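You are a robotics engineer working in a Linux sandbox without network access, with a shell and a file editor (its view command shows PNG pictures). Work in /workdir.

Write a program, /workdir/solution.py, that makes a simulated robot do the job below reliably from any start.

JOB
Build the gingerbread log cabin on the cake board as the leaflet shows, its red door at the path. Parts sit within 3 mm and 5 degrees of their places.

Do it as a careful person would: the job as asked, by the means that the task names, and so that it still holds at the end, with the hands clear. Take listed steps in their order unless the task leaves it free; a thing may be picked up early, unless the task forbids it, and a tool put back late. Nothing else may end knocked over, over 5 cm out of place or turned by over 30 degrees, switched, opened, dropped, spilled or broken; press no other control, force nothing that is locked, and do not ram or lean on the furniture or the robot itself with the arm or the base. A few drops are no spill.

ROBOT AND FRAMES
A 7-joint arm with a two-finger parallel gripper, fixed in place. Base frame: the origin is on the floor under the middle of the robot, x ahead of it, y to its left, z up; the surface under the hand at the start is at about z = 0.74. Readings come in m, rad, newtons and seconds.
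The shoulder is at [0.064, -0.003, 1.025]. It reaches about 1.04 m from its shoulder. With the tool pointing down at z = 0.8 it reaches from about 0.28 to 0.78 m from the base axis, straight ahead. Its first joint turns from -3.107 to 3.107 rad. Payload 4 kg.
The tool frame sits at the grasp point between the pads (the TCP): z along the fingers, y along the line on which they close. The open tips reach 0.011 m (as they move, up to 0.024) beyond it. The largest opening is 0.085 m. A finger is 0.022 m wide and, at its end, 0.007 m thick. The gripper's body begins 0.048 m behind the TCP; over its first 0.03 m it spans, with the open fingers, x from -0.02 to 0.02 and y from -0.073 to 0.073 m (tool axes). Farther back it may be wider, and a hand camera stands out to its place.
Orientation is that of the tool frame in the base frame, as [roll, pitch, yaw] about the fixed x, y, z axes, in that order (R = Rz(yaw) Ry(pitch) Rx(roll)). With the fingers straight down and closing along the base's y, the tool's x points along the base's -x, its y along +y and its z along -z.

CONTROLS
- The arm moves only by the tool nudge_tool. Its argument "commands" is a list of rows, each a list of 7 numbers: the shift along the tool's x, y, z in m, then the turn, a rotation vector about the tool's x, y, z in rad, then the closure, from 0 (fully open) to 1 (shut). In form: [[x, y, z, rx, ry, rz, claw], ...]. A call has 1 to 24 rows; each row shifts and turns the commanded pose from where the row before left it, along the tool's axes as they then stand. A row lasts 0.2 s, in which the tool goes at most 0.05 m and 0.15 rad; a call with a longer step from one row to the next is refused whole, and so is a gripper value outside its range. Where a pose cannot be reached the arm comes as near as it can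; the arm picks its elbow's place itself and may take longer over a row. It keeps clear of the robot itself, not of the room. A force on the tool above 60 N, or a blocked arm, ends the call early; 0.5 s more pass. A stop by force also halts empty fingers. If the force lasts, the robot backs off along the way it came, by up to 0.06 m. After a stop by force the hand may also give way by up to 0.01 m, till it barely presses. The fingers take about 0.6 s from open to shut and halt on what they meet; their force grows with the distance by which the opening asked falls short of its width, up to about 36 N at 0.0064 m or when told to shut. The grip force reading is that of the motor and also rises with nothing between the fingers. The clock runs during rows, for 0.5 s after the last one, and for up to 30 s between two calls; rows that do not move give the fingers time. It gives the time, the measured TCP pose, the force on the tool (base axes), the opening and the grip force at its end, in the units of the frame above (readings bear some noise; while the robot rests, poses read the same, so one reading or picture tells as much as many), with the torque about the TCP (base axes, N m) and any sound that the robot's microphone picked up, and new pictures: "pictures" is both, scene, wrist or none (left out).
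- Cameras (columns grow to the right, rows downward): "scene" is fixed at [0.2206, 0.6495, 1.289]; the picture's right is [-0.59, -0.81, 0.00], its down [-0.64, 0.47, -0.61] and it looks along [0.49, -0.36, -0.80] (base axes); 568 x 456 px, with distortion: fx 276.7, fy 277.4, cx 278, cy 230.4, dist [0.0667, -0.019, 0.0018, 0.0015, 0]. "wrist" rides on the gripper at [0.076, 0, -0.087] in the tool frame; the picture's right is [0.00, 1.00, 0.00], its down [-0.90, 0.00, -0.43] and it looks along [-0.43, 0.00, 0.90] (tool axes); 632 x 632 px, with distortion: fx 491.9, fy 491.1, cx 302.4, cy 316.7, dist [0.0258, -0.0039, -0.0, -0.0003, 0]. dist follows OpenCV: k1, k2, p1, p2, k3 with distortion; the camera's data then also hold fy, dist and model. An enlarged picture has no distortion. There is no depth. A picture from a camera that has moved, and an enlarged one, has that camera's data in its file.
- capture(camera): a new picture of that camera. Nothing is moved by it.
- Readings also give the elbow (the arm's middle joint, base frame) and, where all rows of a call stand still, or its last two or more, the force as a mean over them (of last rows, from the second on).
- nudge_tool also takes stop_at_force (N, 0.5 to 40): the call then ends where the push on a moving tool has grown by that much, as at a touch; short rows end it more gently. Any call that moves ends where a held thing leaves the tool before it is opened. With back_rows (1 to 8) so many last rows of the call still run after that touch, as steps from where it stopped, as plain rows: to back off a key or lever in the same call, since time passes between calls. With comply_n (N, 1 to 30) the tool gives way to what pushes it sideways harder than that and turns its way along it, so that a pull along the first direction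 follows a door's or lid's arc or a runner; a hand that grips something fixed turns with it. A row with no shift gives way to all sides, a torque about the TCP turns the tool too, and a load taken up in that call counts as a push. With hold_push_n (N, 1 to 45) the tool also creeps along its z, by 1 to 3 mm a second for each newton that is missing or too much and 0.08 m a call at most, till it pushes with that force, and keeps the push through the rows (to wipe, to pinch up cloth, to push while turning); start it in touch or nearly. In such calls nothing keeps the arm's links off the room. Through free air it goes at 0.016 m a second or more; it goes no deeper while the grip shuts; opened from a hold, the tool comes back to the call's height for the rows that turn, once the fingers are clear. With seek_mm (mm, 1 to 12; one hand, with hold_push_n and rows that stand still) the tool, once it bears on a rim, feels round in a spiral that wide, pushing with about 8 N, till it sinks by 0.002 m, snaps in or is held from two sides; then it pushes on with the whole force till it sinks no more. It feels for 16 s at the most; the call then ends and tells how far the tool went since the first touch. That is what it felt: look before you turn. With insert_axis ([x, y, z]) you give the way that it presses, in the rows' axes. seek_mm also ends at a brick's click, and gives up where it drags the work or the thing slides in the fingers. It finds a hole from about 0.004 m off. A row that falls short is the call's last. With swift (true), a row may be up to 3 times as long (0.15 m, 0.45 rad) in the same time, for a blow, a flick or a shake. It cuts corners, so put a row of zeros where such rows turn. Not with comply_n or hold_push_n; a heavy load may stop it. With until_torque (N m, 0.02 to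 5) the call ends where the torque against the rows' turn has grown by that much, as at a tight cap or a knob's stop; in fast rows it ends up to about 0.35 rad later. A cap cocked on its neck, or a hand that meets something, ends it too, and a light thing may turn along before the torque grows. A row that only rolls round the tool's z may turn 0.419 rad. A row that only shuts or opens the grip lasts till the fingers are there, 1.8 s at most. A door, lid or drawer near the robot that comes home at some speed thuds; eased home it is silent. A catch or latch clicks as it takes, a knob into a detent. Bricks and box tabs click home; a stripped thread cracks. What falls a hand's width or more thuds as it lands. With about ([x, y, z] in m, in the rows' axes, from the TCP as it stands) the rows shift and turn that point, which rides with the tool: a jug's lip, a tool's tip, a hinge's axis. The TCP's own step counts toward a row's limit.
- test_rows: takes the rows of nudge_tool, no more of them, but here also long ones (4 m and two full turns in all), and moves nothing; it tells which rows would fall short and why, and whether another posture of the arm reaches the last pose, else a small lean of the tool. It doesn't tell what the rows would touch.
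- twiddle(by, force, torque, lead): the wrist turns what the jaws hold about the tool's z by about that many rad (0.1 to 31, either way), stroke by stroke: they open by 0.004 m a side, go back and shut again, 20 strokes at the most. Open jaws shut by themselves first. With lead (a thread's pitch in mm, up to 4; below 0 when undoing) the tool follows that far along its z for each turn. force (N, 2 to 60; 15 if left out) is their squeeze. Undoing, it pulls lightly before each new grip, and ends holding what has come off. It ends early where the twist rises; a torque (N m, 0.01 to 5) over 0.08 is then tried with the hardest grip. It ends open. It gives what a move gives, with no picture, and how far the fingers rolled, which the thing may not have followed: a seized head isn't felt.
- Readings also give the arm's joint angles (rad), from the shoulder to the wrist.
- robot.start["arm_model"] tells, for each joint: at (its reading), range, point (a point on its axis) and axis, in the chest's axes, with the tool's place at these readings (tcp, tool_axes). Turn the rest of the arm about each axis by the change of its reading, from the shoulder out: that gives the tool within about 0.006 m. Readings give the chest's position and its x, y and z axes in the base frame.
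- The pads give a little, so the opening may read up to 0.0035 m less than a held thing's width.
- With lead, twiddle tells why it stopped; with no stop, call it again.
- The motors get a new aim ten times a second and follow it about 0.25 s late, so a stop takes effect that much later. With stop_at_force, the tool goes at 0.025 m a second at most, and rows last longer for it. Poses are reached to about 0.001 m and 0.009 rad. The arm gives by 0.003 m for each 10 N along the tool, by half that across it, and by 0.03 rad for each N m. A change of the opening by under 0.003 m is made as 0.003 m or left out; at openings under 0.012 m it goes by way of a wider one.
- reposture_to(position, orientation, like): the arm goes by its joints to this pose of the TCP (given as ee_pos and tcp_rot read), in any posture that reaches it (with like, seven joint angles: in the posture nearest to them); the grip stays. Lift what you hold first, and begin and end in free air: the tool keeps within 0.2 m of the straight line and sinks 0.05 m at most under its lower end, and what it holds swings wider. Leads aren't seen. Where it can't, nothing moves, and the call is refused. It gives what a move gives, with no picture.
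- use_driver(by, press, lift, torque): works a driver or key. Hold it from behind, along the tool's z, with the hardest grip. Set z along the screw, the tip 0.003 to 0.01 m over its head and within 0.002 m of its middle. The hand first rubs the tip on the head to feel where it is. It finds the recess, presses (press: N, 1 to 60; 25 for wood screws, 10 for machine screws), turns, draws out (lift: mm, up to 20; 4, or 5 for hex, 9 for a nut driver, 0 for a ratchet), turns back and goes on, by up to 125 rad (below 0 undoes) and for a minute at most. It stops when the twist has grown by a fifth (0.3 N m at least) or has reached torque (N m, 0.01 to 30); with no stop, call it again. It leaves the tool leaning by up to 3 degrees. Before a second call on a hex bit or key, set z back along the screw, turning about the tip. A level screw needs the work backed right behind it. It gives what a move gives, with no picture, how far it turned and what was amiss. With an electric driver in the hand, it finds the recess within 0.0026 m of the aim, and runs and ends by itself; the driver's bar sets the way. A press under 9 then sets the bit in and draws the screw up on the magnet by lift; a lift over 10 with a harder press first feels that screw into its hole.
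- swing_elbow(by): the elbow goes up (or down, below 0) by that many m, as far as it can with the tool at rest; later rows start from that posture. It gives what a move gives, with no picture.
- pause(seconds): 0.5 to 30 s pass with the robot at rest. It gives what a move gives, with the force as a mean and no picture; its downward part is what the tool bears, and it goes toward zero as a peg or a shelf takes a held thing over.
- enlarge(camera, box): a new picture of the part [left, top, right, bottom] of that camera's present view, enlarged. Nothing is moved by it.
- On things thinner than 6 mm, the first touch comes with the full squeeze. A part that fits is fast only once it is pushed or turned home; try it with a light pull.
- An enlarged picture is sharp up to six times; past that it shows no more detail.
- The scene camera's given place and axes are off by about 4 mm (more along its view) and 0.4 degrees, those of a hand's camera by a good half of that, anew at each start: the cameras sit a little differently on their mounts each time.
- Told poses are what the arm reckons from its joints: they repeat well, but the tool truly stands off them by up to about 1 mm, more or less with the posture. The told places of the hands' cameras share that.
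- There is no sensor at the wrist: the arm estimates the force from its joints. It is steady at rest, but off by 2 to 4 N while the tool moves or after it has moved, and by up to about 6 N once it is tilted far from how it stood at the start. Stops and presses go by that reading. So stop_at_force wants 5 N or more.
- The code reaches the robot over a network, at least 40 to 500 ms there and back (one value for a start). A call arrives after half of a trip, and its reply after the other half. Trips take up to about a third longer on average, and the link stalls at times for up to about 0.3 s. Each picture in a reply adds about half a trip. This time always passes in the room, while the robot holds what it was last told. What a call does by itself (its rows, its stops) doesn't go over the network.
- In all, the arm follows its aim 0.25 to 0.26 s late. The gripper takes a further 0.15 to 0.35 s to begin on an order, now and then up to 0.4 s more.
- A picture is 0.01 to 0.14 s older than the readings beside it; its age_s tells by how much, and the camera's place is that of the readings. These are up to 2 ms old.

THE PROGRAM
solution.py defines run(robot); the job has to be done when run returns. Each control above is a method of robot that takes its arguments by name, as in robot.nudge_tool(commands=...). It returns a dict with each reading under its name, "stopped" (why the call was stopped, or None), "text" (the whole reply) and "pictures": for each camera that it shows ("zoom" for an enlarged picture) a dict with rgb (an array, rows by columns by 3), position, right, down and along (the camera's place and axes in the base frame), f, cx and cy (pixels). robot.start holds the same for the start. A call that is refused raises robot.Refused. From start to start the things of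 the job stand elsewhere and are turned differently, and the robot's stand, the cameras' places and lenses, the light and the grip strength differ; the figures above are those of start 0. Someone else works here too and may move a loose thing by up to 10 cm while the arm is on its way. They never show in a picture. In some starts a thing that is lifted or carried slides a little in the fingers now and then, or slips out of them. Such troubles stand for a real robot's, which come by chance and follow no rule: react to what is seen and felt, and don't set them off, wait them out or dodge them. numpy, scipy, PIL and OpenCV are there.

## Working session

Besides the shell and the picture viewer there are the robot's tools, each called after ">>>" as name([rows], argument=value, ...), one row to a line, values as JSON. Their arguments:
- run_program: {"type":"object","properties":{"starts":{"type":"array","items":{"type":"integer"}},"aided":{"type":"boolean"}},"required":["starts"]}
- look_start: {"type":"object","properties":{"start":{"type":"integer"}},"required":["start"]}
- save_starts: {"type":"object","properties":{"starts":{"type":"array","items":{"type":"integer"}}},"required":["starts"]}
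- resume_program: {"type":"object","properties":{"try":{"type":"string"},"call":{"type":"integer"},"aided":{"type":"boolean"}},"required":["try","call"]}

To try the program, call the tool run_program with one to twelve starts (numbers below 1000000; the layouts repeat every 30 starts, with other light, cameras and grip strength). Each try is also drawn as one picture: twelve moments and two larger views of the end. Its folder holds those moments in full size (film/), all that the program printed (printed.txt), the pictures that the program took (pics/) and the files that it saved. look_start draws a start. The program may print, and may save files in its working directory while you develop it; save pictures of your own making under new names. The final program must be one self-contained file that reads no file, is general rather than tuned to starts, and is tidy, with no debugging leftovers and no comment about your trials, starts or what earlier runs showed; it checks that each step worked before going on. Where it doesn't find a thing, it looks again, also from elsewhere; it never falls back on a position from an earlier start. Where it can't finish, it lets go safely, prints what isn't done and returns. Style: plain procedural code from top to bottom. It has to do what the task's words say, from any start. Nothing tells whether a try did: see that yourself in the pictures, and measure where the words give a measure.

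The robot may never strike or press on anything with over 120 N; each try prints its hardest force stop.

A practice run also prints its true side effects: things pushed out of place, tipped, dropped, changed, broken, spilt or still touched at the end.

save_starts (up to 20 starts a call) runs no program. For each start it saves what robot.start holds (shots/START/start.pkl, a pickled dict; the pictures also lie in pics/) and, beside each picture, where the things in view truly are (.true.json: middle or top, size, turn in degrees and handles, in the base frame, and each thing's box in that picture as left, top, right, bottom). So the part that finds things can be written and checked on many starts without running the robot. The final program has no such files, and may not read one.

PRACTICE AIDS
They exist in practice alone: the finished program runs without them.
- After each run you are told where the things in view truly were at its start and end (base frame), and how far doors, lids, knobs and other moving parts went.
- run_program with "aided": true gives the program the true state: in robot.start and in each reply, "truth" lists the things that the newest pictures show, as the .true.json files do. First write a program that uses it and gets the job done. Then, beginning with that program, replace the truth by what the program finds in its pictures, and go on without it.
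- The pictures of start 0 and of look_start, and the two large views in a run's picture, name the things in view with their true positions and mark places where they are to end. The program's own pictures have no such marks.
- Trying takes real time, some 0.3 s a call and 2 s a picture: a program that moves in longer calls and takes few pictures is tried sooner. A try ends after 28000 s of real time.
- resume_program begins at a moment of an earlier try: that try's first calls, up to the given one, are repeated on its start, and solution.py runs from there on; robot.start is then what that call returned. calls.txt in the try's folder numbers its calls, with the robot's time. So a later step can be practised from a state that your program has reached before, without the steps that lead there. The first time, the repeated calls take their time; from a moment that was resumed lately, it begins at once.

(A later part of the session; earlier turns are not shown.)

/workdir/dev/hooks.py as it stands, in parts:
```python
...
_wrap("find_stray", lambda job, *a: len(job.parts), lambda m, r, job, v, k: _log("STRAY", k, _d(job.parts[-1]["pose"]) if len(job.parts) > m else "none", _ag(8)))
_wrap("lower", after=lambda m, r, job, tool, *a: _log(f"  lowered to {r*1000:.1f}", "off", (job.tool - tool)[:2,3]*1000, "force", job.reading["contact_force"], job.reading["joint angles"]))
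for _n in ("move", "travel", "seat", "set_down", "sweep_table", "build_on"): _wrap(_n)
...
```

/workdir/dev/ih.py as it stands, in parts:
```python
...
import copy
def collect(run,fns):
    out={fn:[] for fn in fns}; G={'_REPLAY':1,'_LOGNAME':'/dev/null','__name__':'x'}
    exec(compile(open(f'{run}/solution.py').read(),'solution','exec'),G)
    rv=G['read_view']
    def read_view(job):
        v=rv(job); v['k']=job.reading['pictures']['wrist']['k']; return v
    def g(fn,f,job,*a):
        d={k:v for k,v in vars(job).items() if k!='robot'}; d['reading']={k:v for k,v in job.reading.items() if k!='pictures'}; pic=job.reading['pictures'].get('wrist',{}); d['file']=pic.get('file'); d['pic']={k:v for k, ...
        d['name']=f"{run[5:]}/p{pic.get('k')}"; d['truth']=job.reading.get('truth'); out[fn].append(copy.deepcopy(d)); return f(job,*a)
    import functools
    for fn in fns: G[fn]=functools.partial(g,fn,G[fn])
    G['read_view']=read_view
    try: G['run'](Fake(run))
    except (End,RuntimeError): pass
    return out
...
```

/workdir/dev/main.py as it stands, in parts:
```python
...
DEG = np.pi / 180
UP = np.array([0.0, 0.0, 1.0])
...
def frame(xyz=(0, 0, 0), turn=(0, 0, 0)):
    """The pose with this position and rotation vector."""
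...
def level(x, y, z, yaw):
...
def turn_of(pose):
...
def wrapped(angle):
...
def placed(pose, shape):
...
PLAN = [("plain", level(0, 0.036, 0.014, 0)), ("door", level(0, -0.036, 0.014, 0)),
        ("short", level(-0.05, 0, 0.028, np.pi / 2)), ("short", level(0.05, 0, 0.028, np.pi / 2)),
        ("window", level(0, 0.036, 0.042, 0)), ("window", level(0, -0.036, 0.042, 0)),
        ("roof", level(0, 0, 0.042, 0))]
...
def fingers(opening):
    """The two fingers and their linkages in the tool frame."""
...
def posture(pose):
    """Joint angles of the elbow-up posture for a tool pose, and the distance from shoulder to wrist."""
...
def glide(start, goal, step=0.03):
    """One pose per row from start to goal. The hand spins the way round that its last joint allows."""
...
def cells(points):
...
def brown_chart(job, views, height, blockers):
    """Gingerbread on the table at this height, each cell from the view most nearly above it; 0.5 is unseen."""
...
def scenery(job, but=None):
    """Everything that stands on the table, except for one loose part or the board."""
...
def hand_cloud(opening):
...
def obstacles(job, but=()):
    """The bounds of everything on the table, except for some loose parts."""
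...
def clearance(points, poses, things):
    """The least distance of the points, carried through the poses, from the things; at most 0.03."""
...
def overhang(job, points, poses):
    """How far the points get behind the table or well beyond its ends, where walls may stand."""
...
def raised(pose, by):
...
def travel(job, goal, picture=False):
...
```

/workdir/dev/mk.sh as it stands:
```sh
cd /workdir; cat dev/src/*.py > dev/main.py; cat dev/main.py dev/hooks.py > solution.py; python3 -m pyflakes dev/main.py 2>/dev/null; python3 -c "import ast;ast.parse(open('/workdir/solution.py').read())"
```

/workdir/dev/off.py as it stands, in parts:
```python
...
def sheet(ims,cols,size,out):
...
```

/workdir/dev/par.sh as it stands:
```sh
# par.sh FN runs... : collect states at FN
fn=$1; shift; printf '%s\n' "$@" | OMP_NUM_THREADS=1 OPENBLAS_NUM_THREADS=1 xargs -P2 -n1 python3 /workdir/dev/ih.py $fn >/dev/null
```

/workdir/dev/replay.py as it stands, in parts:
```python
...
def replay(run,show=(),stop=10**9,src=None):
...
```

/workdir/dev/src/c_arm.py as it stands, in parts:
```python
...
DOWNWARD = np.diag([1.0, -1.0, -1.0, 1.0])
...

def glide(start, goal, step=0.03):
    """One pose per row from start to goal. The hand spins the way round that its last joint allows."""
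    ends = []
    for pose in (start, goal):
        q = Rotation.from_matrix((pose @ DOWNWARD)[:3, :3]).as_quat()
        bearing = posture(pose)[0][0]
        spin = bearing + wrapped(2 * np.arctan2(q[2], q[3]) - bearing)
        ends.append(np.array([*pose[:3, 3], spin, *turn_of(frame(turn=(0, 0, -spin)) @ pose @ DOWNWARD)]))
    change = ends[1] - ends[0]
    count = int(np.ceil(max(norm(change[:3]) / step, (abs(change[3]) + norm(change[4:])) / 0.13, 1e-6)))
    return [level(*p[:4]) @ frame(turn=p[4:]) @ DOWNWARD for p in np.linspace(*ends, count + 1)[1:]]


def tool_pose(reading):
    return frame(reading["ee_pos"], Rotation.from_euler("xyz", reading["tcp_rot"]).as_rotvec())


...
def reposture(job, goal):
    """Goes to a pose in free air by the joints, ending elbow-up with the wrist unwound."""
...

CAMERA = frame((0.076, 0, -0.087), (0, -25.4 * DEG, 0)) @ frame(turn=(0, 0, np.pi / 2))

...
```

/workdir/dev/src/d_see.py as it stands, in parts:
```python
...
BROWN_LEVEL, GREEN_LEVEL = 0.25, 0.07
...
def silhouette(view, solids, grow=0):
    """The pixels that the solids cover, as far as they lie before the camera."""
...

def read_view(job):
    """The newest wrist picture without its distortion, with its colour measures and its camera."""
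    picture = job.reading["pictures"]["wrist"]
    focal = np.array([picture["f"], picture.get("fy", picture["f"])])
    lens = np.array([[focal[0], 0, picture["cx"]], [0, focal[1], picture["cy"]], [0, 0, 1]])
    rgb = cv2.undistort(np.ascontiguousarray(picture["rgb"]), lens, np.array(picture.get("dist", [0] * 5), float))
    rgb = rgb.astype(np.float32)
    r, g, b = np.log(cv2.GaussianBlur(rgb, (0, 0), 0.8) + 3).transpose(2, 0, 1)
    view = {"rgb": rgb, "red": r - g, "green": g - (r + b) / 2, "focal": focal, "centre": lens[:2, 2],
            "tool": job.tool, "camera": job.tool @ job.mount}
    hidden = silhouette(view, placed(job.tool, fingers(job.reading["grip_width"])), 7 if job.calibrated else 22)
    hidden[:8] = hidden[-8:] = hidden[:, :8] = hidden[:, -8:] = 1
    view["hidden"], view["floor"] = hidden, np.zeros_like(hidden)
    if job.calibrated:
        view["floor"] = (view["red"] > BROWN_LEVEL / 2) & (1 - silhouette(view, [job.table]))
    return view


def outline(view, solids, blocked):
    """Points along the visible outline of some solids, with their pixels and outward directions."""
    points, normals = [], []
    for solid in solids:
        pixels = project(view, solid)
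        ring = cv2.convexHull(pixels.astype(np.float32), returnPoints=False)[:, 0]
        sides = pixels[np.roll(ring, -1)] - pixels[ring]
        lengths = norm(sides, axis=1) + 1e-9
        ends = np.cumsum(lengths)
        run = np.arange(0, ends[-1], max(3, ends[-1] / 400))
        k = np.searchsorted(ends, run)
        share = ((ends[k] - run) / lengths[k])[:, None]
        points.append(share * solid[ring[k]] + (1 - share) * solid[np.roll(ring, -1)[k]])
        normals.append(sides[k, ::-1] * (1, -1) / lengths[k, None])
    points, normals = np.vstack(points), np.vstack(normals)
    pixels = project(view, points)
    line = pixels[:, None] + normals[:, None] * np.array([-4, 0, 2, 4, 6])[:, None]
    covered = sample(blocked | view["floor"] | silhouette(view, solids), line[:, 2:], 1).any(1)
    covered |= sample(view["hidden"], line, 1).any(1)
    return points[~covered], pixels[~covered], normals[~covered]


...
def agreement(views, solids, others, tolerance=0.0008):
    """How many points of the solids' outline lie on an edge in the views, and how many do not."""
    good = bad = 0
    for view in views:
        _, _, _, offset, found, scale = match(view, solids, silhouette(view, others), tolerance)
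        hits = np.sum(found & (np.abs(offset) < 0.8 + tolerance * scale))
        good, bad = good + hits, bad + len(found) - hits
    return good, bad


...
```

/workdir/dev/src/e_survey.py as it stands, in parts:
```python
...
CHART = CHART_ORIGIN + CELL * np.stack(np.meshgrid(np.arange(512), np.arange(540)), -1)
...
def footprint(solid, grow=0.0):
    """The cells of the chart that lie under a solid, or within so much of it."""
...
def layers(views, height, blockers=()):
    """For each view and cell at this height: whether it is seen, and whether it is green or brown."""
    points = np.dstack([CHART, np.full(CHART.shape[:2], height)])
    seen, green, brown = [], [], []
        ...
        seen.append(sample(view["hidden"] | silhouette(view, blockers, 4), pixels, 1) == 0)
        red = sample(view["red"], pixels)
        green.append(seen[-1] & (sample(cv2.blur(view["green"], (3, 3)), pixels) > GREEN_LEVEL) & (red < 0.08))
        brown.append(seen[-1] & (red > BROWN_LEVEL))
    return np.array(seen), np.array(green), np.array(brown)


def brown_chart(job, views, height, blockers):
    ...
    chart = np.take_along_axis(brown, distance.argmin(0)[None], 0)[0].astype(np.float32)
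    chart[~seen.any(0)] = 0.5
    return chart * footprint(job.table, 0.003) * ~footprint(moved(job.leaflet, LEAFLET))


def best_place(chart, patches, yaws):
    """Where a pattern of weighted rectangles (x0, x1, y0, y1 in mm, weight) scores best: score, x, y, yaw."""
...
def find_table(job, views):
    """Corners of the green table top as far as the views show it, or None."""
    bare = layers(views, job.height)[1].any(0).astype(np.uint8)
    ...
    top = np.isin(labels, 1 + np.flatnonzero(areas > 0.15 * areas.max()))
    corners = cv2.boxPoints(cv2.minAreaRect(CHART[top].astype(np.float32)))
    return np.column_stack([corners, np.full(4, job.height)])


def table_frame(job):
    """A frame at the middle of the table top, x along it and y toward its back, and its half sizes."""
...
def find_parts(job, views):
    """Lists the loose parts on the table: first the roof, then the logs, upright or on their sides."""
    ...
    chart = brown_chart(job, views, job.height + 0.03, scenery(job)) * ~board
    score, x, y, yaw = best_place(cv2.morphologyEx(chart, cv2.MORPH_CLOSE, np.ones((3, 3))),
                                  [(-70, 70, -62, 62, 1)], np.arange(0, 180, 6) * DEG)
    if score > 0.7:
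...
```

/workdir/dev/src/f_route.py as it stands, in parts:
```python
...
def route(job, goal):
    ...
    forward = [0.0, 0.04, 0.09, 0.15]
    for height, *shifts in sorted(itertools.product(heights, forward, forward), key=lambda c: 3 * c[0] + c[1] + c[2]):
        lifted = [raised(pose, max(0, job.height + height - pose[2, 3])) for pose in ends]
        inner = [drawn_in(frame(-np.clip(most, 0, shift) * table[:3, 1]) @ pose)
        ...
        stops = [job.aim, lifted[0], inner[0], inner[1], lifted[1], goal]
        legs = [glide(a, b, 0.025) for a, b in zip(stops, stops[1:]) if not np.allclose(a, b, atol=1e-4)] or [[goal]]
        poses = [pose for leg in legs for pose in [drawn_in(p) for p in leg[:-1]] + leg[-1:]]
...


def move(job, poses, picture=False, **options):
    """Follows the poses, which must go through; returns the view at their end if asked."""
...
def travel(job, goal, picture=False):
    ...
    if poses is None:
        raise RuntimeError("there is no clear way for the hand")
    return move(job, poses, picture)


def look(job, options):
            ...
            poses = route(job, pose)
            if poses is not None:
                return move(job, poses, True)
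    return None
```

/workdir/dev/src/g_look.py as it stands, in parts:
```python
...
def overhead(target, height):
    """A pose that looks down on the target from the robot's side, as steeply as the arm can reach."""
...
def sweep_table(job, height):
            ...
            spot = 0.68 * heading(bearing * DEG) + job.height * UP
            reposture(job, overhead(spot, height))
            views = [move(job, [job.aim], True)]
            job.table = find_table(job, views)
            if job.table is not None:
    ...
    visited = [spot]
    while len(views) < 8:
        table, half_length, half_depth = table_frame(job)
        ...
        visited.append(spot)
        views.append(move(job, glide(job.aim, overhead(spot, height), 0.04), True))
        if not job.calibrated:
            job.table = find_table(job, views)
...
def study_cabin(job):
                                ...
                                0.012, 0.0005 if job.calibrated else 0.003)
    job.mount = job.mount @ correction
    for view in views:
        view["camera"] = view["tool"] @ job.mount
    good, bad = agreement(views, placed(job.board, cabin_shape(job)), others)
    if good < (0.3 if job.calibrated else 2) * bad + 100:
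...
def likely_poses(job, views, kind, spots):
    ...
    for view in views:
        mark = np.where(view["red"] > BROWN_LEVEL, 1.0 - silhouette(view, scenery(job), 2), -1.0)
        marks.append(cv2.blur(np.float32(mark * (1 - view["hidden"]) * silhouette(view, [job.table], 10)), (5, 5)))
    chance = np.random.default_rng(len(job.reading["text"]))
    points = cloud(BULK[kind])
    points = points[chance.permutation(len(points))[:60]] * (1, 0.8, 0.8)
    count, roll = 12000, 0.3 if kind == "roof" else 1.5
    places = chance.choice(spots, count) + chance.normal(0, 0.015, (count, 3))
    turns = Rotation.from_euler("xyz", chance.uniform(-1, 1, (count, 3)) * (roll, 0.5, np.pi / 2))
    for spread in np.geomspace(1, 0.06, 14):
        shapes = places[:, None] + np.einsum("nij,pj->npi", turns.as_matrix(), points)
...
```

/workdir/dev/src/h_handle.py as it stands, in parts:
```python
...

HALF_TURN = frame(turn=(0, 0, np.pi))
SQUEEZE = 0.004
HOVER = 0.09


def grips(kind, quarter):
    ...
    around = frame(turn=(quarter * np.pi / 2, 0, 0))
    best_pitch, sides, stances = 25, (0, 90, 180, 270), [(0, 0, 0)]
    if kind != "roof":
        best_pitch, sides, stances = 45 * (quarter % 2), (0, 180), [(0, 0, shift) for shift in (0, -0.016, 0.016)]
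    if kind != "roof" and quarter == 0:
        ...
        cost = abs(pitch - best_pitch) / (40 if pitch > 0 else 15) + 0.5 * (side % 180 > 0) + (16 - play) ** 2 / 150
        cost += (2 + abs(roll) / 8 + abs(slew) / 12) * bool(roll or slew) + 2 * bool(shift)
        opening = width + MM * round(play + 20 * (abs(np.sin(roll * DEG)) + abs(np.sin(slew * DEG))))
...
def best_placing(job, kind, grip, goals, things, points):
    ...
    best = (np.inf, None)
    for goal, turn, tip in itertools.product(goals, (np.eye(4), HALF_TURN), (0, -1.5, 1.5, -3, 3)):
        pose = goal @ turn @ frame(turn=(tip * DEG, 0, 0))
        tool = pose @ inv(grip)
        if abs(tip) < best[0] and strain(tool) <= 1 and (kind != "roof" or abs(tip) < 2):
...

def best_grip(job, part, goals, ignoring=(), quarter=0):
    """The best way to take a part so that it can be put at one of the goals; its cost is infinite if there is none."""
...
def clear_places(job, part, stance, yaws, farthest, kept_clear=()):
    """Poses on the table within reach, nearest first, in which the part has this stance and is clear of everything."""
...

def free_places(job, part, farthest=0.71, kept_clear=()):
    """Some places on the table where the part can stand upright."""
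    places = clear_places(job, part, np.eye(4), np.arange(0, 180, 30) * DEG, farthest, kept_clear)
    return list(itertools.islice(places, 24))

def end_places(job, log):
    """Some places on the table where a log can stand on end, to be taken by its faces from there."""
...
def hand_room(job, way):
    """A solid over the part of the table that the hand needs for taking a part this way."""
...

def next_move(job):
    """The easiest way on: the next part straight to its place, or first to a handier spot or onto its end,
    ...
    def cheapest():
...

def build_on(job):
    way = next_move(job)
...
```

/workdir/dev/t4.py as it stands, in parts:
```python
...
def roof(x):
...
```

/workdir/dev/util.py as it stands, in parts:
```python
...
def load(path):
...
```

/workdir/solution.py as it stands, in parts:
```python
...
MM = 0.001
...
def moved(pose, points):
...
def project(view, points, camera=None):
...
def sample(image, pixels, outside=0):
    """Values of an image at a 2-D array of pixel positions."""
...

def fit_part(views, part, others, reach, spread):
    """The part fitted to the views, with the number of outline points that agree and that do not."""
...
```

```bash
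cd /workdir; python3 - <<'EOF'
p='dev/ih.py'; s=open(p).read()
s=s.replace("d['truth']=job.reading.get('truth');","d['truth']=job.reading.get('truth'); d['args']=[slim(x) for x in a];")
s=s.replace("def collect(","""def slim(x):
    if isinstance(x,list): return [slim(y) for y in x]
    if isinstance(x,dict) and 'rgb' in x: return {'VIEW':x['state'],'camera':x['camera']}
    return x
def fat(x,job):
    if isinstance(x,list): return [fat(y,job) for y in x]
    if isinstance(x,dict) and 'VIEW' in x:
        st=x['VIEW']; j=types.SimpleNamespace(**st); j.reading={'grip_width':st['width'],'pictures':{'wrist':{**st['pic'],'rgb':cv2.imread(st['pic']['file'])[...,::-1].copy()}}}
        v=M.read_view(j); v['camera']=x['camera']; v['k']=st['pic']['k']; return v
    return x
def state(run,fn,k):
    d=pickle.load(open(f'/workdir/runs/{run}/{fn}.pkl','rb'))[k]; job=types.SimpleNamespace(**d); return job,fat(d['args'],job)
def collect(""",1)
s=s.replace("v['k']=job.reading['pictures']['wrist']['k']; return v","v['k']=job.reading['pictures']['wrist']['k']; v['state']=dict(tool=job.tool,mount=job.mount,calibrated=job.calibrated,table=job.table,width=job.reading['grip_width'],pic={k:x for k,x in job.reading['pictures']['wrist'].items() if k!='rgb'}); return v")
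s=s.replace("def g(fn,f,job,*a):","def g(fn,f,job,*a,**kw):").replace("return f(job,*a)","return f(job,*a,**kw)")
open(p,'w').write(s)
EOF
time sh dev/par.sh travel,find_parts,find_stray,next_move runs/016_start{15,17,41,43,34}; cat > dev/t25.py <<'EOF'
import sys; sys.path.insert(0,'/workdir/dev')
from ih import *
np.set_printoptions(precision=3,suppress=True,linewidth=220)
for run in ('016_start15','016_start17','016_start41','016_start34'):
    for k,d in enumerate(pickle.load(open(f'runs/{run}/travel.pkl','rb'))):
        if any(abs(p['pose'][2,0])>.9 for p in d['parts']):
            job,a=state(run,'travel',k); goal=a[0]
            pts,things=hand_cloud(job.opening),obstacles(job)
            print(run,k,job.aim[:3,3],job.aim[:3,2],posture(job.aim)[0],'->',goal[:3,3],goal[:3,2],posture(goal)[0],clearance(pts,[job.aim],things),clearance(pts,[goal],things))
            for h in (0.13,0.18,0.25):
                l=[raised(p,max(0,job.height+h-p[2,3])) for p in (job.aim,goal)]
                for leg in (glide(job.aim,l[0]),glide(l[0],l[1]),glide(l[1],goal)):
                    print('   ',h,round(max(map(strain,leg)),2),round(overhang(job,pts,leg),3),round(clearance(pts,leg,things),3),end=' |')
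                print()
EOF
python3 dev/t25.py
```

```text
016_start15 15 [0.374 0.41  0.861] [-0.183  0.682 -0.708] [ 0.493  0.678  0.     1.942 -1.271  0.803 -0.738] -> [0.276 0.406 0.869] [ 0.837  0.224 -0.5  ] [1.699 0.747 0.    2.223 1.604 1.033 0.197] 0.01586772184656432 0.03
    0.13 0 0 0.016 |    0.13 2.97 0.04 -0.006 |    0.13 0.61 0 0.03 |
    0.18 0 0 0.016 |    0.18 3.61 0.04 0.015 |    0.18 0.61 0 0.03 |
    0.25 0 0 0.016 |    0.25 4.01 0.04 0.03 |    0.25 0.61 0 0.03 |
016_start15 16 [0.374 0.41  0.889] [-0.183  0.681 -0.709] [ 0.493  0.616  0.     1.925 -1.2    0.828 -0.841] -> [0.527 0.282 1.187] [ 0.417  0.252 -0.874] [ 0.544  0.194  0.     1.315 -0.     1.124  0.   ] 0.027850199289353117 0.03
    0.13 0 0 0.028 |    0.13 0 0 0.024 |    0.13 0 0 0.03 |
    0.18 0 0 0.028 |    0.18 0 0 0.03 |    0.18 0 0 0.03 |
    0.25 0 0 0.028 |    0.25 0 0 0.03 |    0.25 0 0 0.03 |
016_start17 10 [ 0.744 -0.047  0.849] [ 0.505  0.505 -0.7  ] [-0.367  0.922  0.     1.398 -1.121  0.81  -1.171] -> [0.707 0.02  0.885] [ 0.456 -0.453 -0.766] [0.308 0.769 0.    1.514 0.976 0.759 1.348] 0.015619076758568662 0.03
    0.13 0 0 0.016 |    0.13 4.83 0.112 -0.002 |    0.13 0 0 0.03 |
    0.18 0 0 0.016 |    0.18 4.95 0.112 0.03 |    0.18 0 0 0.03 |
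    0.25 0 0 0.016 |    0.25 5.25 0.112 0.03 |    0.25 0 0 0.03 |
016_start17 11 [ 0.744 -0.047  0.889] [ 0.506  0.504 -0.7  ] [-0.367  0.858  0.     1.379 -1.054  0.848 -1.27 ] -> [0.456 0.274 1.227] [ 0.394  0.272 -0.878] [ 0.604  0.056  0.     1.343 -0.     1.244  0.   ] 0.027705140375587245 0.03
    0.13 0 0 0.028 |    0.13 0 0 0.029 |    0.13 0 0 0.03 |
    0.18 0 0 0.03 |    0.18 0 0 0.03 |    0.18 0 0 0.03 |
    0.25 0 0 0.03 |    0.25 0.47 0 0.03 |    0.25 0 0 0.03 |
016_start41 6 [0.429 0.415 0.858] [ 0.837 -0.218 -0.501] [1.347 0.911 0.    1.688 1.256 1.143 0.603] -> [0.432 0.338 0.902] [ 0.163  0.622 -0.766] [ 0.424  0.451  0.     2.121 -1.425  0.529 -0.981] 0.015839053990052587 0.03
    0.13 0 0 0.016 |    0.13 3.33 0.092 -0.038 |    0.13 0.29 0 0.03 |
    0.18 0 0 0.016 |    0.18 3.54 0.092 -0.032 |    0.18 0.29 0 0.03 |
    0.25 0 0 0.016 |    0.25 3.92 0.092 -0.02 |    0.25 0.29 0 0.03 |
016_start41 7 [0.429 0.415 0.892] [ 0.837 -0.218 -0.502] [1.347 0.843 0.    1.687 1.226 1.164 0.675] -> [0.452 0.213 1.227] [ 0.421  0.228 -0.878] [ 0.498 -0.029  0.     1.429 -0.     1.242 -0.   ] 0.02617501590670762 0.03
    0.13 0 0 0.026 |    0.13 0 0 0.015 |    0.13 0 0 0.03 |
    0.18 0 0 0.028 |    0.18 0 0 0.03 |    0.18 0 0 0.03 |
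    0.25 0 0 0.028 |    0.25 0.39 0 0.03 |    0.25 0 0 0.03 |
016_start34 16 [ 0.741 -0.012  0.848] [ 0.502  0.504 -0.703] [-0.31   0.897  0.     1.458 -1.171  0.758 -1.16 ] -> [0.688 0.072 0.856] [ 0.612 -0.612 -0.5  ] [0.538 0.938 0.    1.628 1.459 1.006 0.675] 0.015522680966352564 0.02466111866395515
    0.13 0 0 0.016 |    0.13 5.36 0.015 -0.019 |    0.13 0.1 0 0.025 |
    0.18 0 0 0.016 |    0.18 5.44 0.015 -0.01 |    0.18 0.1 0 0.025 |
    0.25 0 0 0.016 |    0.25 5.67 0.015 0.018 |    0.25 0.1 0 0.025 |
016_start34 17 [ 0.741 -0.012  0.89 ] [ 0.501  0.504 -0.704] [-0.309  0.829  0.     1.437 -1.086  0.796 -1.278] -> [0.521 0.219 1.127] [ 0.453  0.215 -0.865] [0.443 0.105 0.    1.622 0.    0.889 0.   ] 0.027510911328433585 0.03
    0.13 0 0 0.028 |    0.13 0 0 0.025 |    0.13 0 0 0.03 |
    0.18 0 0 0.03 |    0.18 0 0 0.03 |    0.18 0 0 0.03 |
    0.25 0 0 0.03 |    0.25 0.24 0 0.03 |    0.25 0 0 0.03 |
real	2m21.176s
user	4m8.890s
sys	0m2.483s
```

```bash
cd /workdir; grep "survey built\|STRAY" runs/016_start43/log.txt | cut -c1-330 | head -3; python3 - <<'EOF'
import sys; sys.path.insert(0,'/workdir/dev')
from ih import *
ims=[]
for run,k in (('016_start43',1),('016_start15',1),('016_start17',2)):
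    job,(views,)=state(run,'find_parts',k)
    job.parts=[]
    ch=brown_chart(job,views,job.height+0.012,scenery(job))
    im=cv2.cvtColor((ch*255).astype(np.uint8),cv2.COLOR_GRAY2BGR)
    cv2.polylines(im,[cells(job.table).round().astype(np.int32)],True,(0,255,0),1)
    ims.append(cv2.resize(im[120:480,90:450],(420,420)))
    print(run,[v['k'] for v in views])
    ims.append(views[{'016_start43':1,'016_start15':2,'016_start17':1}[run]]['rgb'][...,::-1].astype(np.uint8))
sheet(ims[::2]+ims[1::2],3,420,'dev/a.png')
EOF
```

```text
[ 17/p11   31s] survey built 0 roof [803.   -7.4] 144; plain [710.2 -83.5] 151; window [330.9 264. ] 154; window [469.2 395.3] 143; door [360.4 327.3] 142; short [953.9  44.4] -2; short [210.9 380.3] 171
[ 36/p23   60s] survey built 0 roof [802.6  -7.9] 143; window [469.4 395. ] 143; plain [723.6 -59.5] 151 z747 up[0. 1. 0.]; window [330.8 263.6] 153; door [360.4 327. ] 142; short [953.7  44. ] -3; short [210.8 380.4] 171
[ 46/p31   86s] survey built 0 roof [800.9  -8.5] 144; window [469.4 394.8] 143; door [360.6 326.8] 142; window [331.  263.4] 154; plain [723.2 -58.7] 151 z747 up[0. 1. 0.]; short [952.8  44.5] -3; short [211.  381.3] 172
016_start43 [14, 15, 16, 17, 18]
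016_start15 [37, 38, 39, 40, 41]
016_start17 [39, 40, 41]
```

View /workdir/dev/a.png

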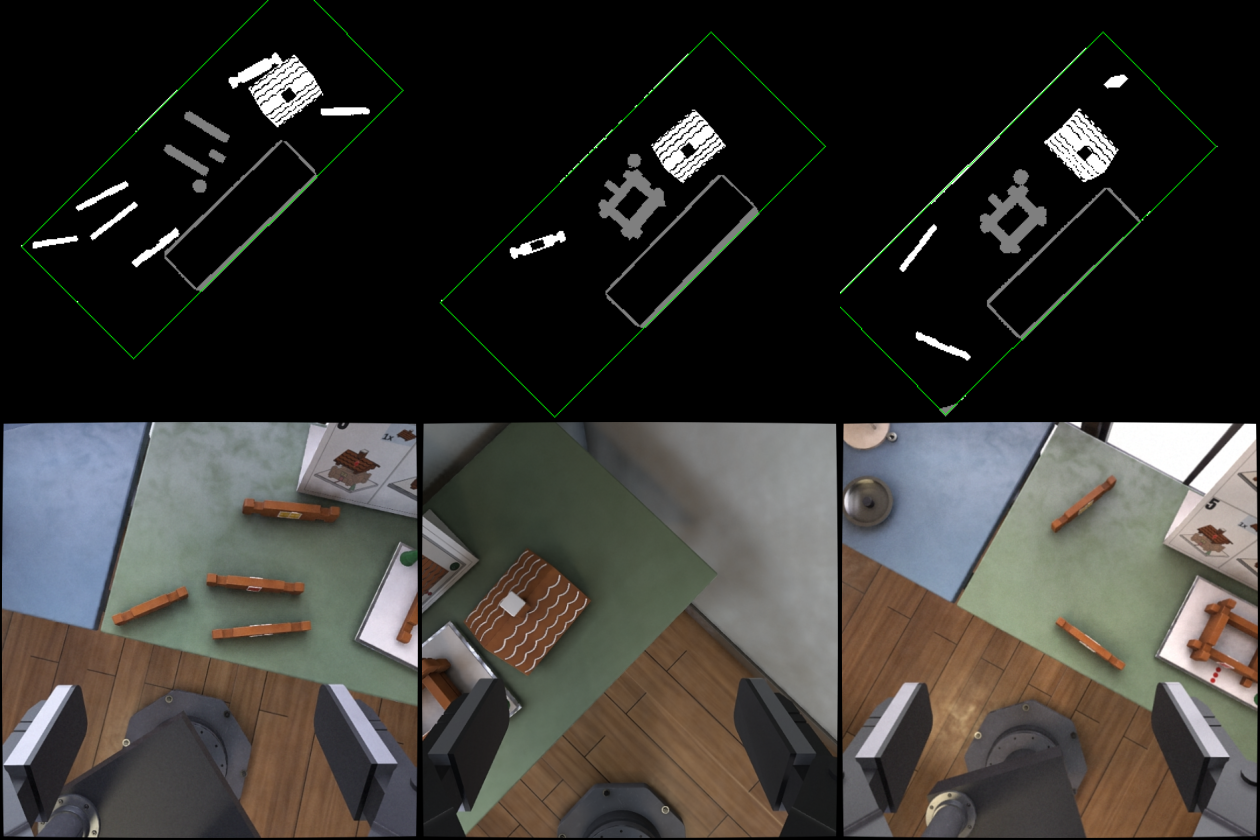

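```bash
cd /workdir; python3 - <<'EOF'
import sys; sys.path.insert(0,'/workdir/dev')
from ih import *
ims=[]
for run,kind in (('016_start41','door'),('016_start15','window')):
    G=replay(f'runs/{run}',(),{'016_start41':52,'016_start15':112}[run],f'runs/{run}/solution.py')
    c=[c for c in G['CHECKS'] if c[0]=='fit_part'][-2]
    v=G['VIEWS'][c[1][0]]; part=[p for p in G['_ST']['job'].parts if p['kind']==kind]
    pose=part[0]['pose'] if part else G['_ST']['job'].held['from']
    s=np.sign(pose[2,1]); X,Z=np.meshgrid(np.arange(-40,40,1/12),np.arange(18,-18,-1/12))
    im=sample(v['rgb'],project(v,moved(pose,np.dstack([X,0*X+7*s,Z])*MM)))[...,::-1].astype(np.uint8).copy()
    for z in (-14,0,14): cv2.line(im,(0,(18-z)*12),(100,(18-z)*12),(0,255,255),1)
    px=sample(np.dstack([v['red'],v['green']]),project(v,moved(pose,np.array([[[5,7*s,3],[25,6.5*s,0],[25,-6*s,30]]])*MM))); print(px)
    ims.append(im)
cv2.imwrite('dev/a.png',np.vstack(ims))
EOF
```

```text
Looking again: the door part has left the fingers.
[[[ 1.4 -0.7]
  [ 0.5  0. ]
  [-0.1  0.1]]]
Looking again: the window part has left the fingers.
Looking again: no window part is in sight.
[[[ 0.1  0.5]
  [ 0.5  0. ]
  [-0.1  0.1]]]
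```

View /workdir/dev/a.png

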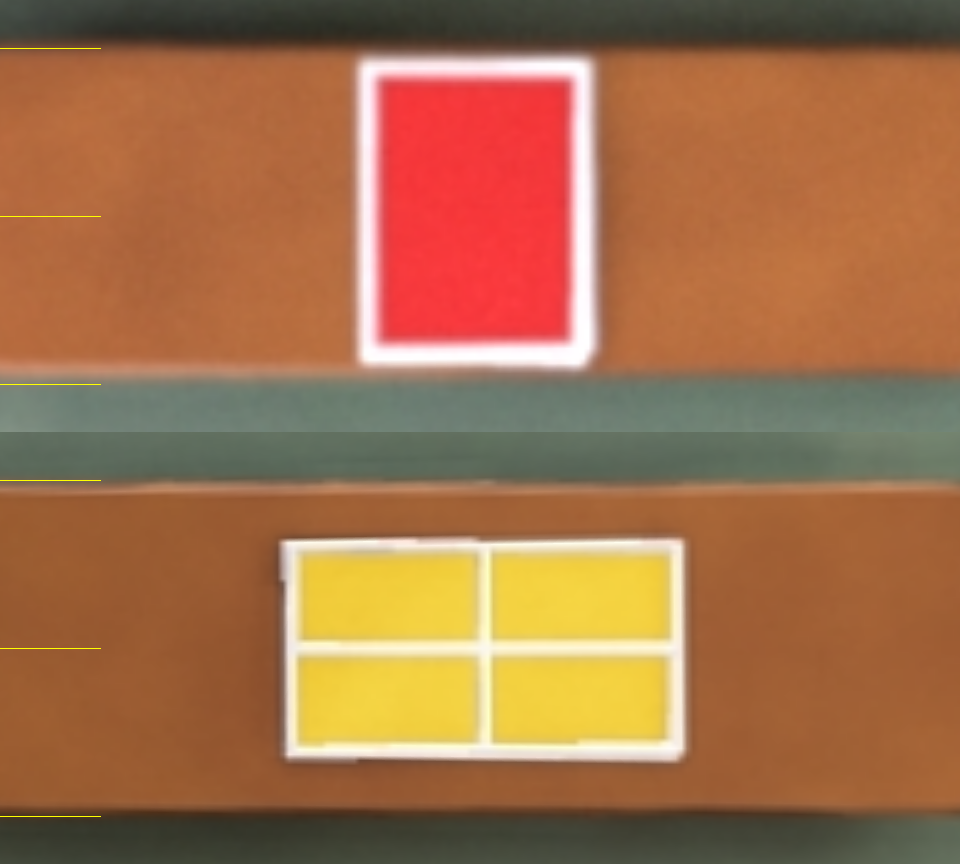

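```bash
cd /workdir; python3 - <<'EOF'
def edit(p,*pairs):
    p='dev/src/'+p; s=open(p).read()
    for a,b in pairs:
        assert a in s,(p,a)
        s=s.replace(a,b)
    open(p,'w').write(s)
def between(p,a,b,new):
    p='dev/src/'+p; s=open(p).read(); i=s.index(a); j=s.index(b,i) if b else len(s); open(p,'w').write(s[:i]+new+s[j:])
open('dev/ed.py','w').write('''def edit(p,*pairs):
    p='/workdir/dev/src/'+p; s=open(p).read()
    for a,b in pairs:
        assert a in s,(p,a)
        s=s.replace(a,b)
    open(p,'w').write(s)
def between(p,a,b,new):
    p='/workdir/dev/src/'+p; s=open(p).read(); i=s.index(a); j=s.index(b,i) if b else len(s); open(p,'w').write(s[:i]+new+s[j:])
''')
between('c_arm.py','def glide','def tool_pose','''def glide(start, goal, step=0.03, swivel=True):
    """One pose per row from start to goal. The hand spins the way round that its last joint allows.

    With swivel its lean spins along with it, which keeps a held part level; without, the wrist takes the shorter way.
    """
    ends = []
    for pose in (start, goal):
        q = Rotation.from_matrix((pose @ DOWNWARD)[:3, :3]).as_quat()
        bearing = posture(pose)[0][0]
        spin = bearing + wrapped(2 * np.arctan2(q[2], q[3]) - bearing)
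        unspin = level(0, 0, 0, -spin)
        lean = unspin @ pose @ DOWNWARD if swivel else pose @ DOWNWARD @ unspin
        ends.append(np.array([*pose[:3, 3], spin, *turn_of(lean)]))
    change = ends[1] - ends[0]
    count = int(np.ceil(max(norm(change[:3]) / step, (abs(change[3]) + norm(change[4:])) / 0.13, 1e-6)))
    return [(level(*p[:4]) @ frame(turn=p[4:]) if swivel else frame(p[:3], p[4:]) @ level(0, 0, 0, p[3])) @ DOWNWARD
            for p in np.linspace(*ends, count + 1)[1:]]


''')
edit('c_arm.py',('''CAMERA = frame(''','''def raise_elbow(job):
    """The arm picks its elbow's place itself; this brings it back up before the joints wind to their ends."""
    joints = job.reading["joint angles"]
    if abs(joints[2]) > 0.5 and joints[1] > 0.3:
        job.reading = job.robot.swing_elbow(by=0.2)
        job.tool = tool_pose(job.reading)


CAMERA = frame('''))
edit('f_route.py',
('''    for height, *shifts in sorted(itertools.product(heights, forward, forward), key=lambda c: 3 * c[0] + c[1] + c[2]):
''','''    ways = sorted(itertools.product(heights, forward, forward, (True, False)), key=lambda w: 3 * w[0] + w[1] + w[2] - 0.1 * w[3])
    for height, *shifts, swivel in ways:
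'''),
("glide(a, b, 0.025)","glide(a, b, 0.025, swivel)"),
('''        raise RuntimeError("there is no clear way for the hand")
''','''        raise RuntimeError("there is no clear way for the hand")
    raise_elbow(job)
'''),
('''            if poses is not None:
                return move(job, poses, True)''','''            if poses is not None:
                raise_elbow(job)
                return move(job, poses, True)'''))
between('d_see.py','def read_view','def outline','''def read_view(job):
    """The newest wrist picture without its distortion, with its colour measures and its camera."""
    picture = job.reading["pictures"]["wrist"]
    focal = np.array([picture["f"], picture.get("fy", picture["f"])])
    lens = np.array([[focal[0], 0, picture["cx"]], [0, focal[1], picture["cy"]], [0, 0, 1]])
    rgb = cv2.undistort(np.ascontiguousarray(picture["rgb"]), lens, np.array(picture.get("dist", [0] * 5), float))
    rgb = rgb.astype(np.float32)
    r, g, b = np.log(cv2.GaussianBlur(rgb, (0, 0), 0.8) + 3).transpose(2, 0, 1)
    view = {"rgb": rgb, "red": r - g, "green": g - (r + b) / 2, "focal": focal, "centre": lens[:2, 2], "tool": job.tool}
    place_view(job, view)
    hidden = silhouette(view, placed(job.tool, fingers(job.reading["grip_width"])), 7 if job.calibrated else 22)
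    hidden[:8] = hidden[-8:] = hidden[:, :8] = hidden[:, -8:] = 1
    view["hidden"] = hidden
    return view


def place_view(job, view):
    """Sets a view's camera as it is now known, and tells the gingerbread and its windows from the brown floor."""
    view["camera"] = view["tool"] @ job.mount
    beyond = 1 - silhouette(view, [job.table]) if job.calibrated else np.zeros(view["red"].shape, np.uint8)
    view["floor"] = beyond & (view["red"] > BROWN_LEVEL / 2)
    view["baked"] = (1 - beyond) & ((view["red"] > BROWN_LEVEL) | (view["red"] > 0) & (view["green"] > 0.25))


''')
edit('e_survey.py',
('''        red = sample(view["red"], pixels)
        green.append(seen[-1] & (sample(cv2.blur(view["green"], (3, 3)), pixels) > GREEN_LEVEL) & (red < 0.08))
        brown.append(seen[-1] & (red > BROWN_LEVEL))
''','''        green.append(seen[-1] & (sample(cv2.blur(view["green"], (3, 3)), pixels) > GREEN_LEVEL)
                     & (sample(view["red"], pixels) < 0.08))
        brown.append(seen[-1] & (sample(view["baked"], pixels) > 0))
'''),
('''    chart[~seen.any(0)] = 0.5
    return chart * footprint(job.table, 0.003)''','''    chart = cv2.morphologyEx(chart, cv2.MORPH_CLOSE, np.ones((3, 3)))
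    chart[~seen.any(0)] = 0.5
    return chart * footprint(job.table)'''),
('''    corners = cv2.boxPoints(cv2.minAreaRect(CHART[top].astype(np.float32)))
''','''    middle, size, angle = cv2.minAreaRect(CHART[top].astype(np.float32))
    corners = cv2.boxPoints((middle, (size[0] - 0.01, size[1] - 0.01), angle))
'''),
('''best_place(cv2.morphologyEx(chart, cv2.MORPH_CLOSE, np.ones((3, 3))),
                                  [(-70, 70, -62, 62, 1)], np.arange(0, 180, 6) * DEG)''','''best_place(chart, [(-70, 70, -62, 62, 1)], np.arange(0, 180, 6) * DEG)'''),
('''"""Corners of the green table top as far as the views show it, or None."""''','''"""Corners just within the green table top, as far as the views show it, or None."""'''))
edit('g_look.py',
('''        views.append(move(job, glide(job.aim, overhead(spot, height), 0.04), True))
''','''        reposture(job, overhead(spot, height))
        views.append(move(job, [job.aim], True))
'''),
('''    job.mount = job.mount @ correction
    for view in views:
        view["camera"] = view["tool"] @ job.mount
''','''    job.mount = job.mount @ correction
    for view in views:
        place_view(job, view)
'''),
('''    for view in views:
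        view["camera"] = view["tool"] @ job.mount
    find_parts''','''    for view in views:
        place_view(job, view)
    find_parts'''),
('''        mark = np.where(view["red"] > BROWN_LEVEL, 1.0 - silhouette(view, scenery(job), 2), -1.0)
        marks.append(cv2.blur(np.float32(mark * (1 - view["hidden"]) * silhouette(view, [job.table], 10)), (5, 5)))
''','''        mark = np.where(view["baked"], 1.0 - silhouette(view, scenery(job), 2), -1.0)
        marks.append(cv2.blur(np.float32(mark * (1 - (view["hidden"] | view["floor"]))), (5, 5)))
'''),
("len(job.reading[\"text\"])","len(views)"),
('''    turns = Rotation.from_euler("xyz", chance.uniform(-1, 1, (count, 3)) * (roll, 0.5, np.pi / 2))
''','''    angles = chance.uniform(-1, 1, (count, 3))
    turns = Rotation.from_euler("xyz", angles ** (1, 3, 1) * (roll, roll, np.pi / 2))
'''),
("count, roll = 12000, 0.3 if kind == \"roof\" else 1.5","count, roll = 12000, 0.6 if kind == \"roof\" else 1.6"))
edit('h_handle.py',
('''[(0, 0, shift) for shift in (0, -0.016, 0.016)]''','''[(0, 0, shift) for shift in shifts]'''),
('''    best_pitch, sides, stances = 25,''','''    shifts = (0, -0.016, 0.016) + (-0.03, 0.03) * (kind != "short")
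    best_pitch, sides, stances = 25,'''),
("+ 2 * bool(shift)","+ abs(shift) / 0.01"),
('''def free_places(job, part, farthest=0.71, kept_clear=()):
    """Some places on the table where the part can stand upright."""
    places = clear_places(job, part, np.eye(4), np.arange(0, 180, 30) * DEG, farthest, kept_clear)
''','''def free_places(job, part, quarter=0, farthest=0.71, kept_clear=()):
    """Some places on the table where the part can stand upright, or lie turned over by so many quarter turns."""
    stance = frame(turn=(-quarter * np.pi / 2, 0, 0))
    places = clear_places(job, part, stance, np.arange(0, 180, 30) * DEG, farthest, kept_clear)
'''),
('''def best_grip(job, part, goals, ignoring=(), quarter=0):''','''def best_grip(job, part, goals, quarter, ignoring=()):'''),
('''    for goal, turn, tip in itertools.product(goals, (np.eye(4), HALF_TURN), (0, -1.5, 1.5, -3, 3)):
        pose = goal @ turn @ frame(turn=(tip * DEG, 0, 0))
''','''    for goal, turn, tip in itertools.product(goals, (0, np.pi), (0, -1.5, 1.5, -3, 3)):
        pose = goal @ frame(turn=turn * (goal[2, :3] if abs(goal[2, 0]) < 0.5 else UP)) @ frame(turn=(tip * DEG, 0, 0))
'''),
('''HALF_TURN = frame(turn=(0, 0, np.pi))
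''',''),
('''HOVER = 0.09
''','''HOVER = 0.09
DETOUR = 3
'''))
between('h_handle.py','def next_move','def build_on','''def cheapest(ways):
    return min(ways, key=lambda way: way["cost"])


def with_detour(way, more=0):
    return {**way, "cost": way["cost"] + DETOUR + more}


def upper_side(part):
    """How many quarter turns round a log its uppermost side is; 0 for one on end and for the roof."""
    up = part["pose"][2, :3]
    return int(np.sign(-up[1])) % 4 if part["kind"] != "roof" and abs(up[1]) > max(abs(up[2]), 0.5) else 0


def way_on(job, part, ignoring=()):
    """The best next move for a part: into its place, else to a handier spot. A log on its side is stood on end first."""
    quarter = upper_side(part)
    if quarter:
        way = best_grip(job, part, end_places(job, part), quarter, ignoring)
    elif part["pose"][2, 2] > 0.7:
        way = {**best_grip(job, part, [job.board @ PLAN[job.built][1]], 0, ignoring), "final": True}
    else:
        way = {"cost": np.inf}
    if way["cost"] > DETOUR:
        way = cheapest([way, with_detour(best_grip(job, part, free_places(job, part, quarter), quarter, ignoring))])
    return way


def next_move(job):
    """The easiest way on with the next part of the plan, which may be to put another part out of its way."""
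    kind = PLAN[job.built][0]
    candidates = [part for part in job.parts if part["kind"] == kind]
    if not candidates:
        raise RuntimeError(f"no {kind} part is in sight")
    way = cheapest(way_on(job, part) for part in candidates)
    for part, other in itertools.product(candidates, job.parts):
        if way["cost"] > 2 * DETOUR and other is not part and norm(other["pose"][:2, 3] - part["pose"][:2, 3]) < 0.22:
            then, quarter = way_on(job, part, [other]), upper_side(other)
            if then["cost"] + DETOUR < way["cost"]:
                places = free_places(job, other, quarter, 0.85, [hand_room(job, then)])
                way = cheapest([way, with_detour(best_grip(job, other, places, quarter), then["cost"])])
    if np.isinf(way["cost"]):
        raise RuntimeError(f"the {kind} part is out of reach")
    return way


''')
EOF
sed -i 's/_wrap("lower",/_wrap("raise_elbow", lambda job: list(job.reading["joint angles"]), lambda m, r, job: m != list(job.reading["joint angles"]) and _log("elbow", m[:3], job.reading["joint angles"][:3], (job.tool - job.aim)[:3,3]*1000))\n_wrap("lower",/' dev/hooks.py; sh dev/mk.sh; cat > dev/t26.py <<'EOF'
import sys; sys.path.insert(0,'/workdir/dev')
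from ih import *
np.set_printoptions(precision=2,suppress=True,linewidth=220)
def shrink(job):
    T,a,b=table_frame(job); job.table=moved(T,np.array([(-1,-1,0),(-1,1,0),(1,1,0),(1,-1,0)])*(a-.005,b-.005,0))
for run in sys.argv[1:]:
    for k in range(len(pickle.load(open(f'runs/{run}/find_parts.pkl','rb')))):
        job,(views,)=state(run,'find_parts',k); shrink(job)
        for v in views: place_view(job,v)
        find_parts(job,views)
        print(run,k,"; ".join(f"{p['kind']} {(p['pose'][:2,3]*1000).round()}"+" flat"*(p['pose'][2,2]<.5) for p in job.parts))
EOF
python3 dev/t26.py 016_start15 016_start17 016_start41 016_start34
```

```text
Traceback (most recent call last):
  File "/workdir/dev/t26.py", line 11, in <module>
    print(run,k,"; ".join(f"{p['kind']} {(p['pose'][:2,3]*1000).round()}"+" flat"*(p['pose'][2,2]<.5) for p in job.parts))
                ~~~~~~~~~^^^^^^^^^^^^^^^^^^^^^^^^^^^^^^^^^^^^^^^^^^^^^^^^^^^^^^^^^^^^^^^^^^^^^^^^^^^^^^^^^^^^^^^^^^^^^^^^
  File "/workdir/dev/t26.py", line 11, in <genexpr>
    print(run,k,"; ".join(f"{p['kind']} {(p['pose'][:2,3]*1000).round()}"+" flat"*(p['pose'][2,2]<.5) for p in job.parts))
                                                                          ~~~~~~~^^~~~~~~~~~~~~~~~~~~
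TypeError: can't multiply sequence by non-int of type 'numpy.bool'
```

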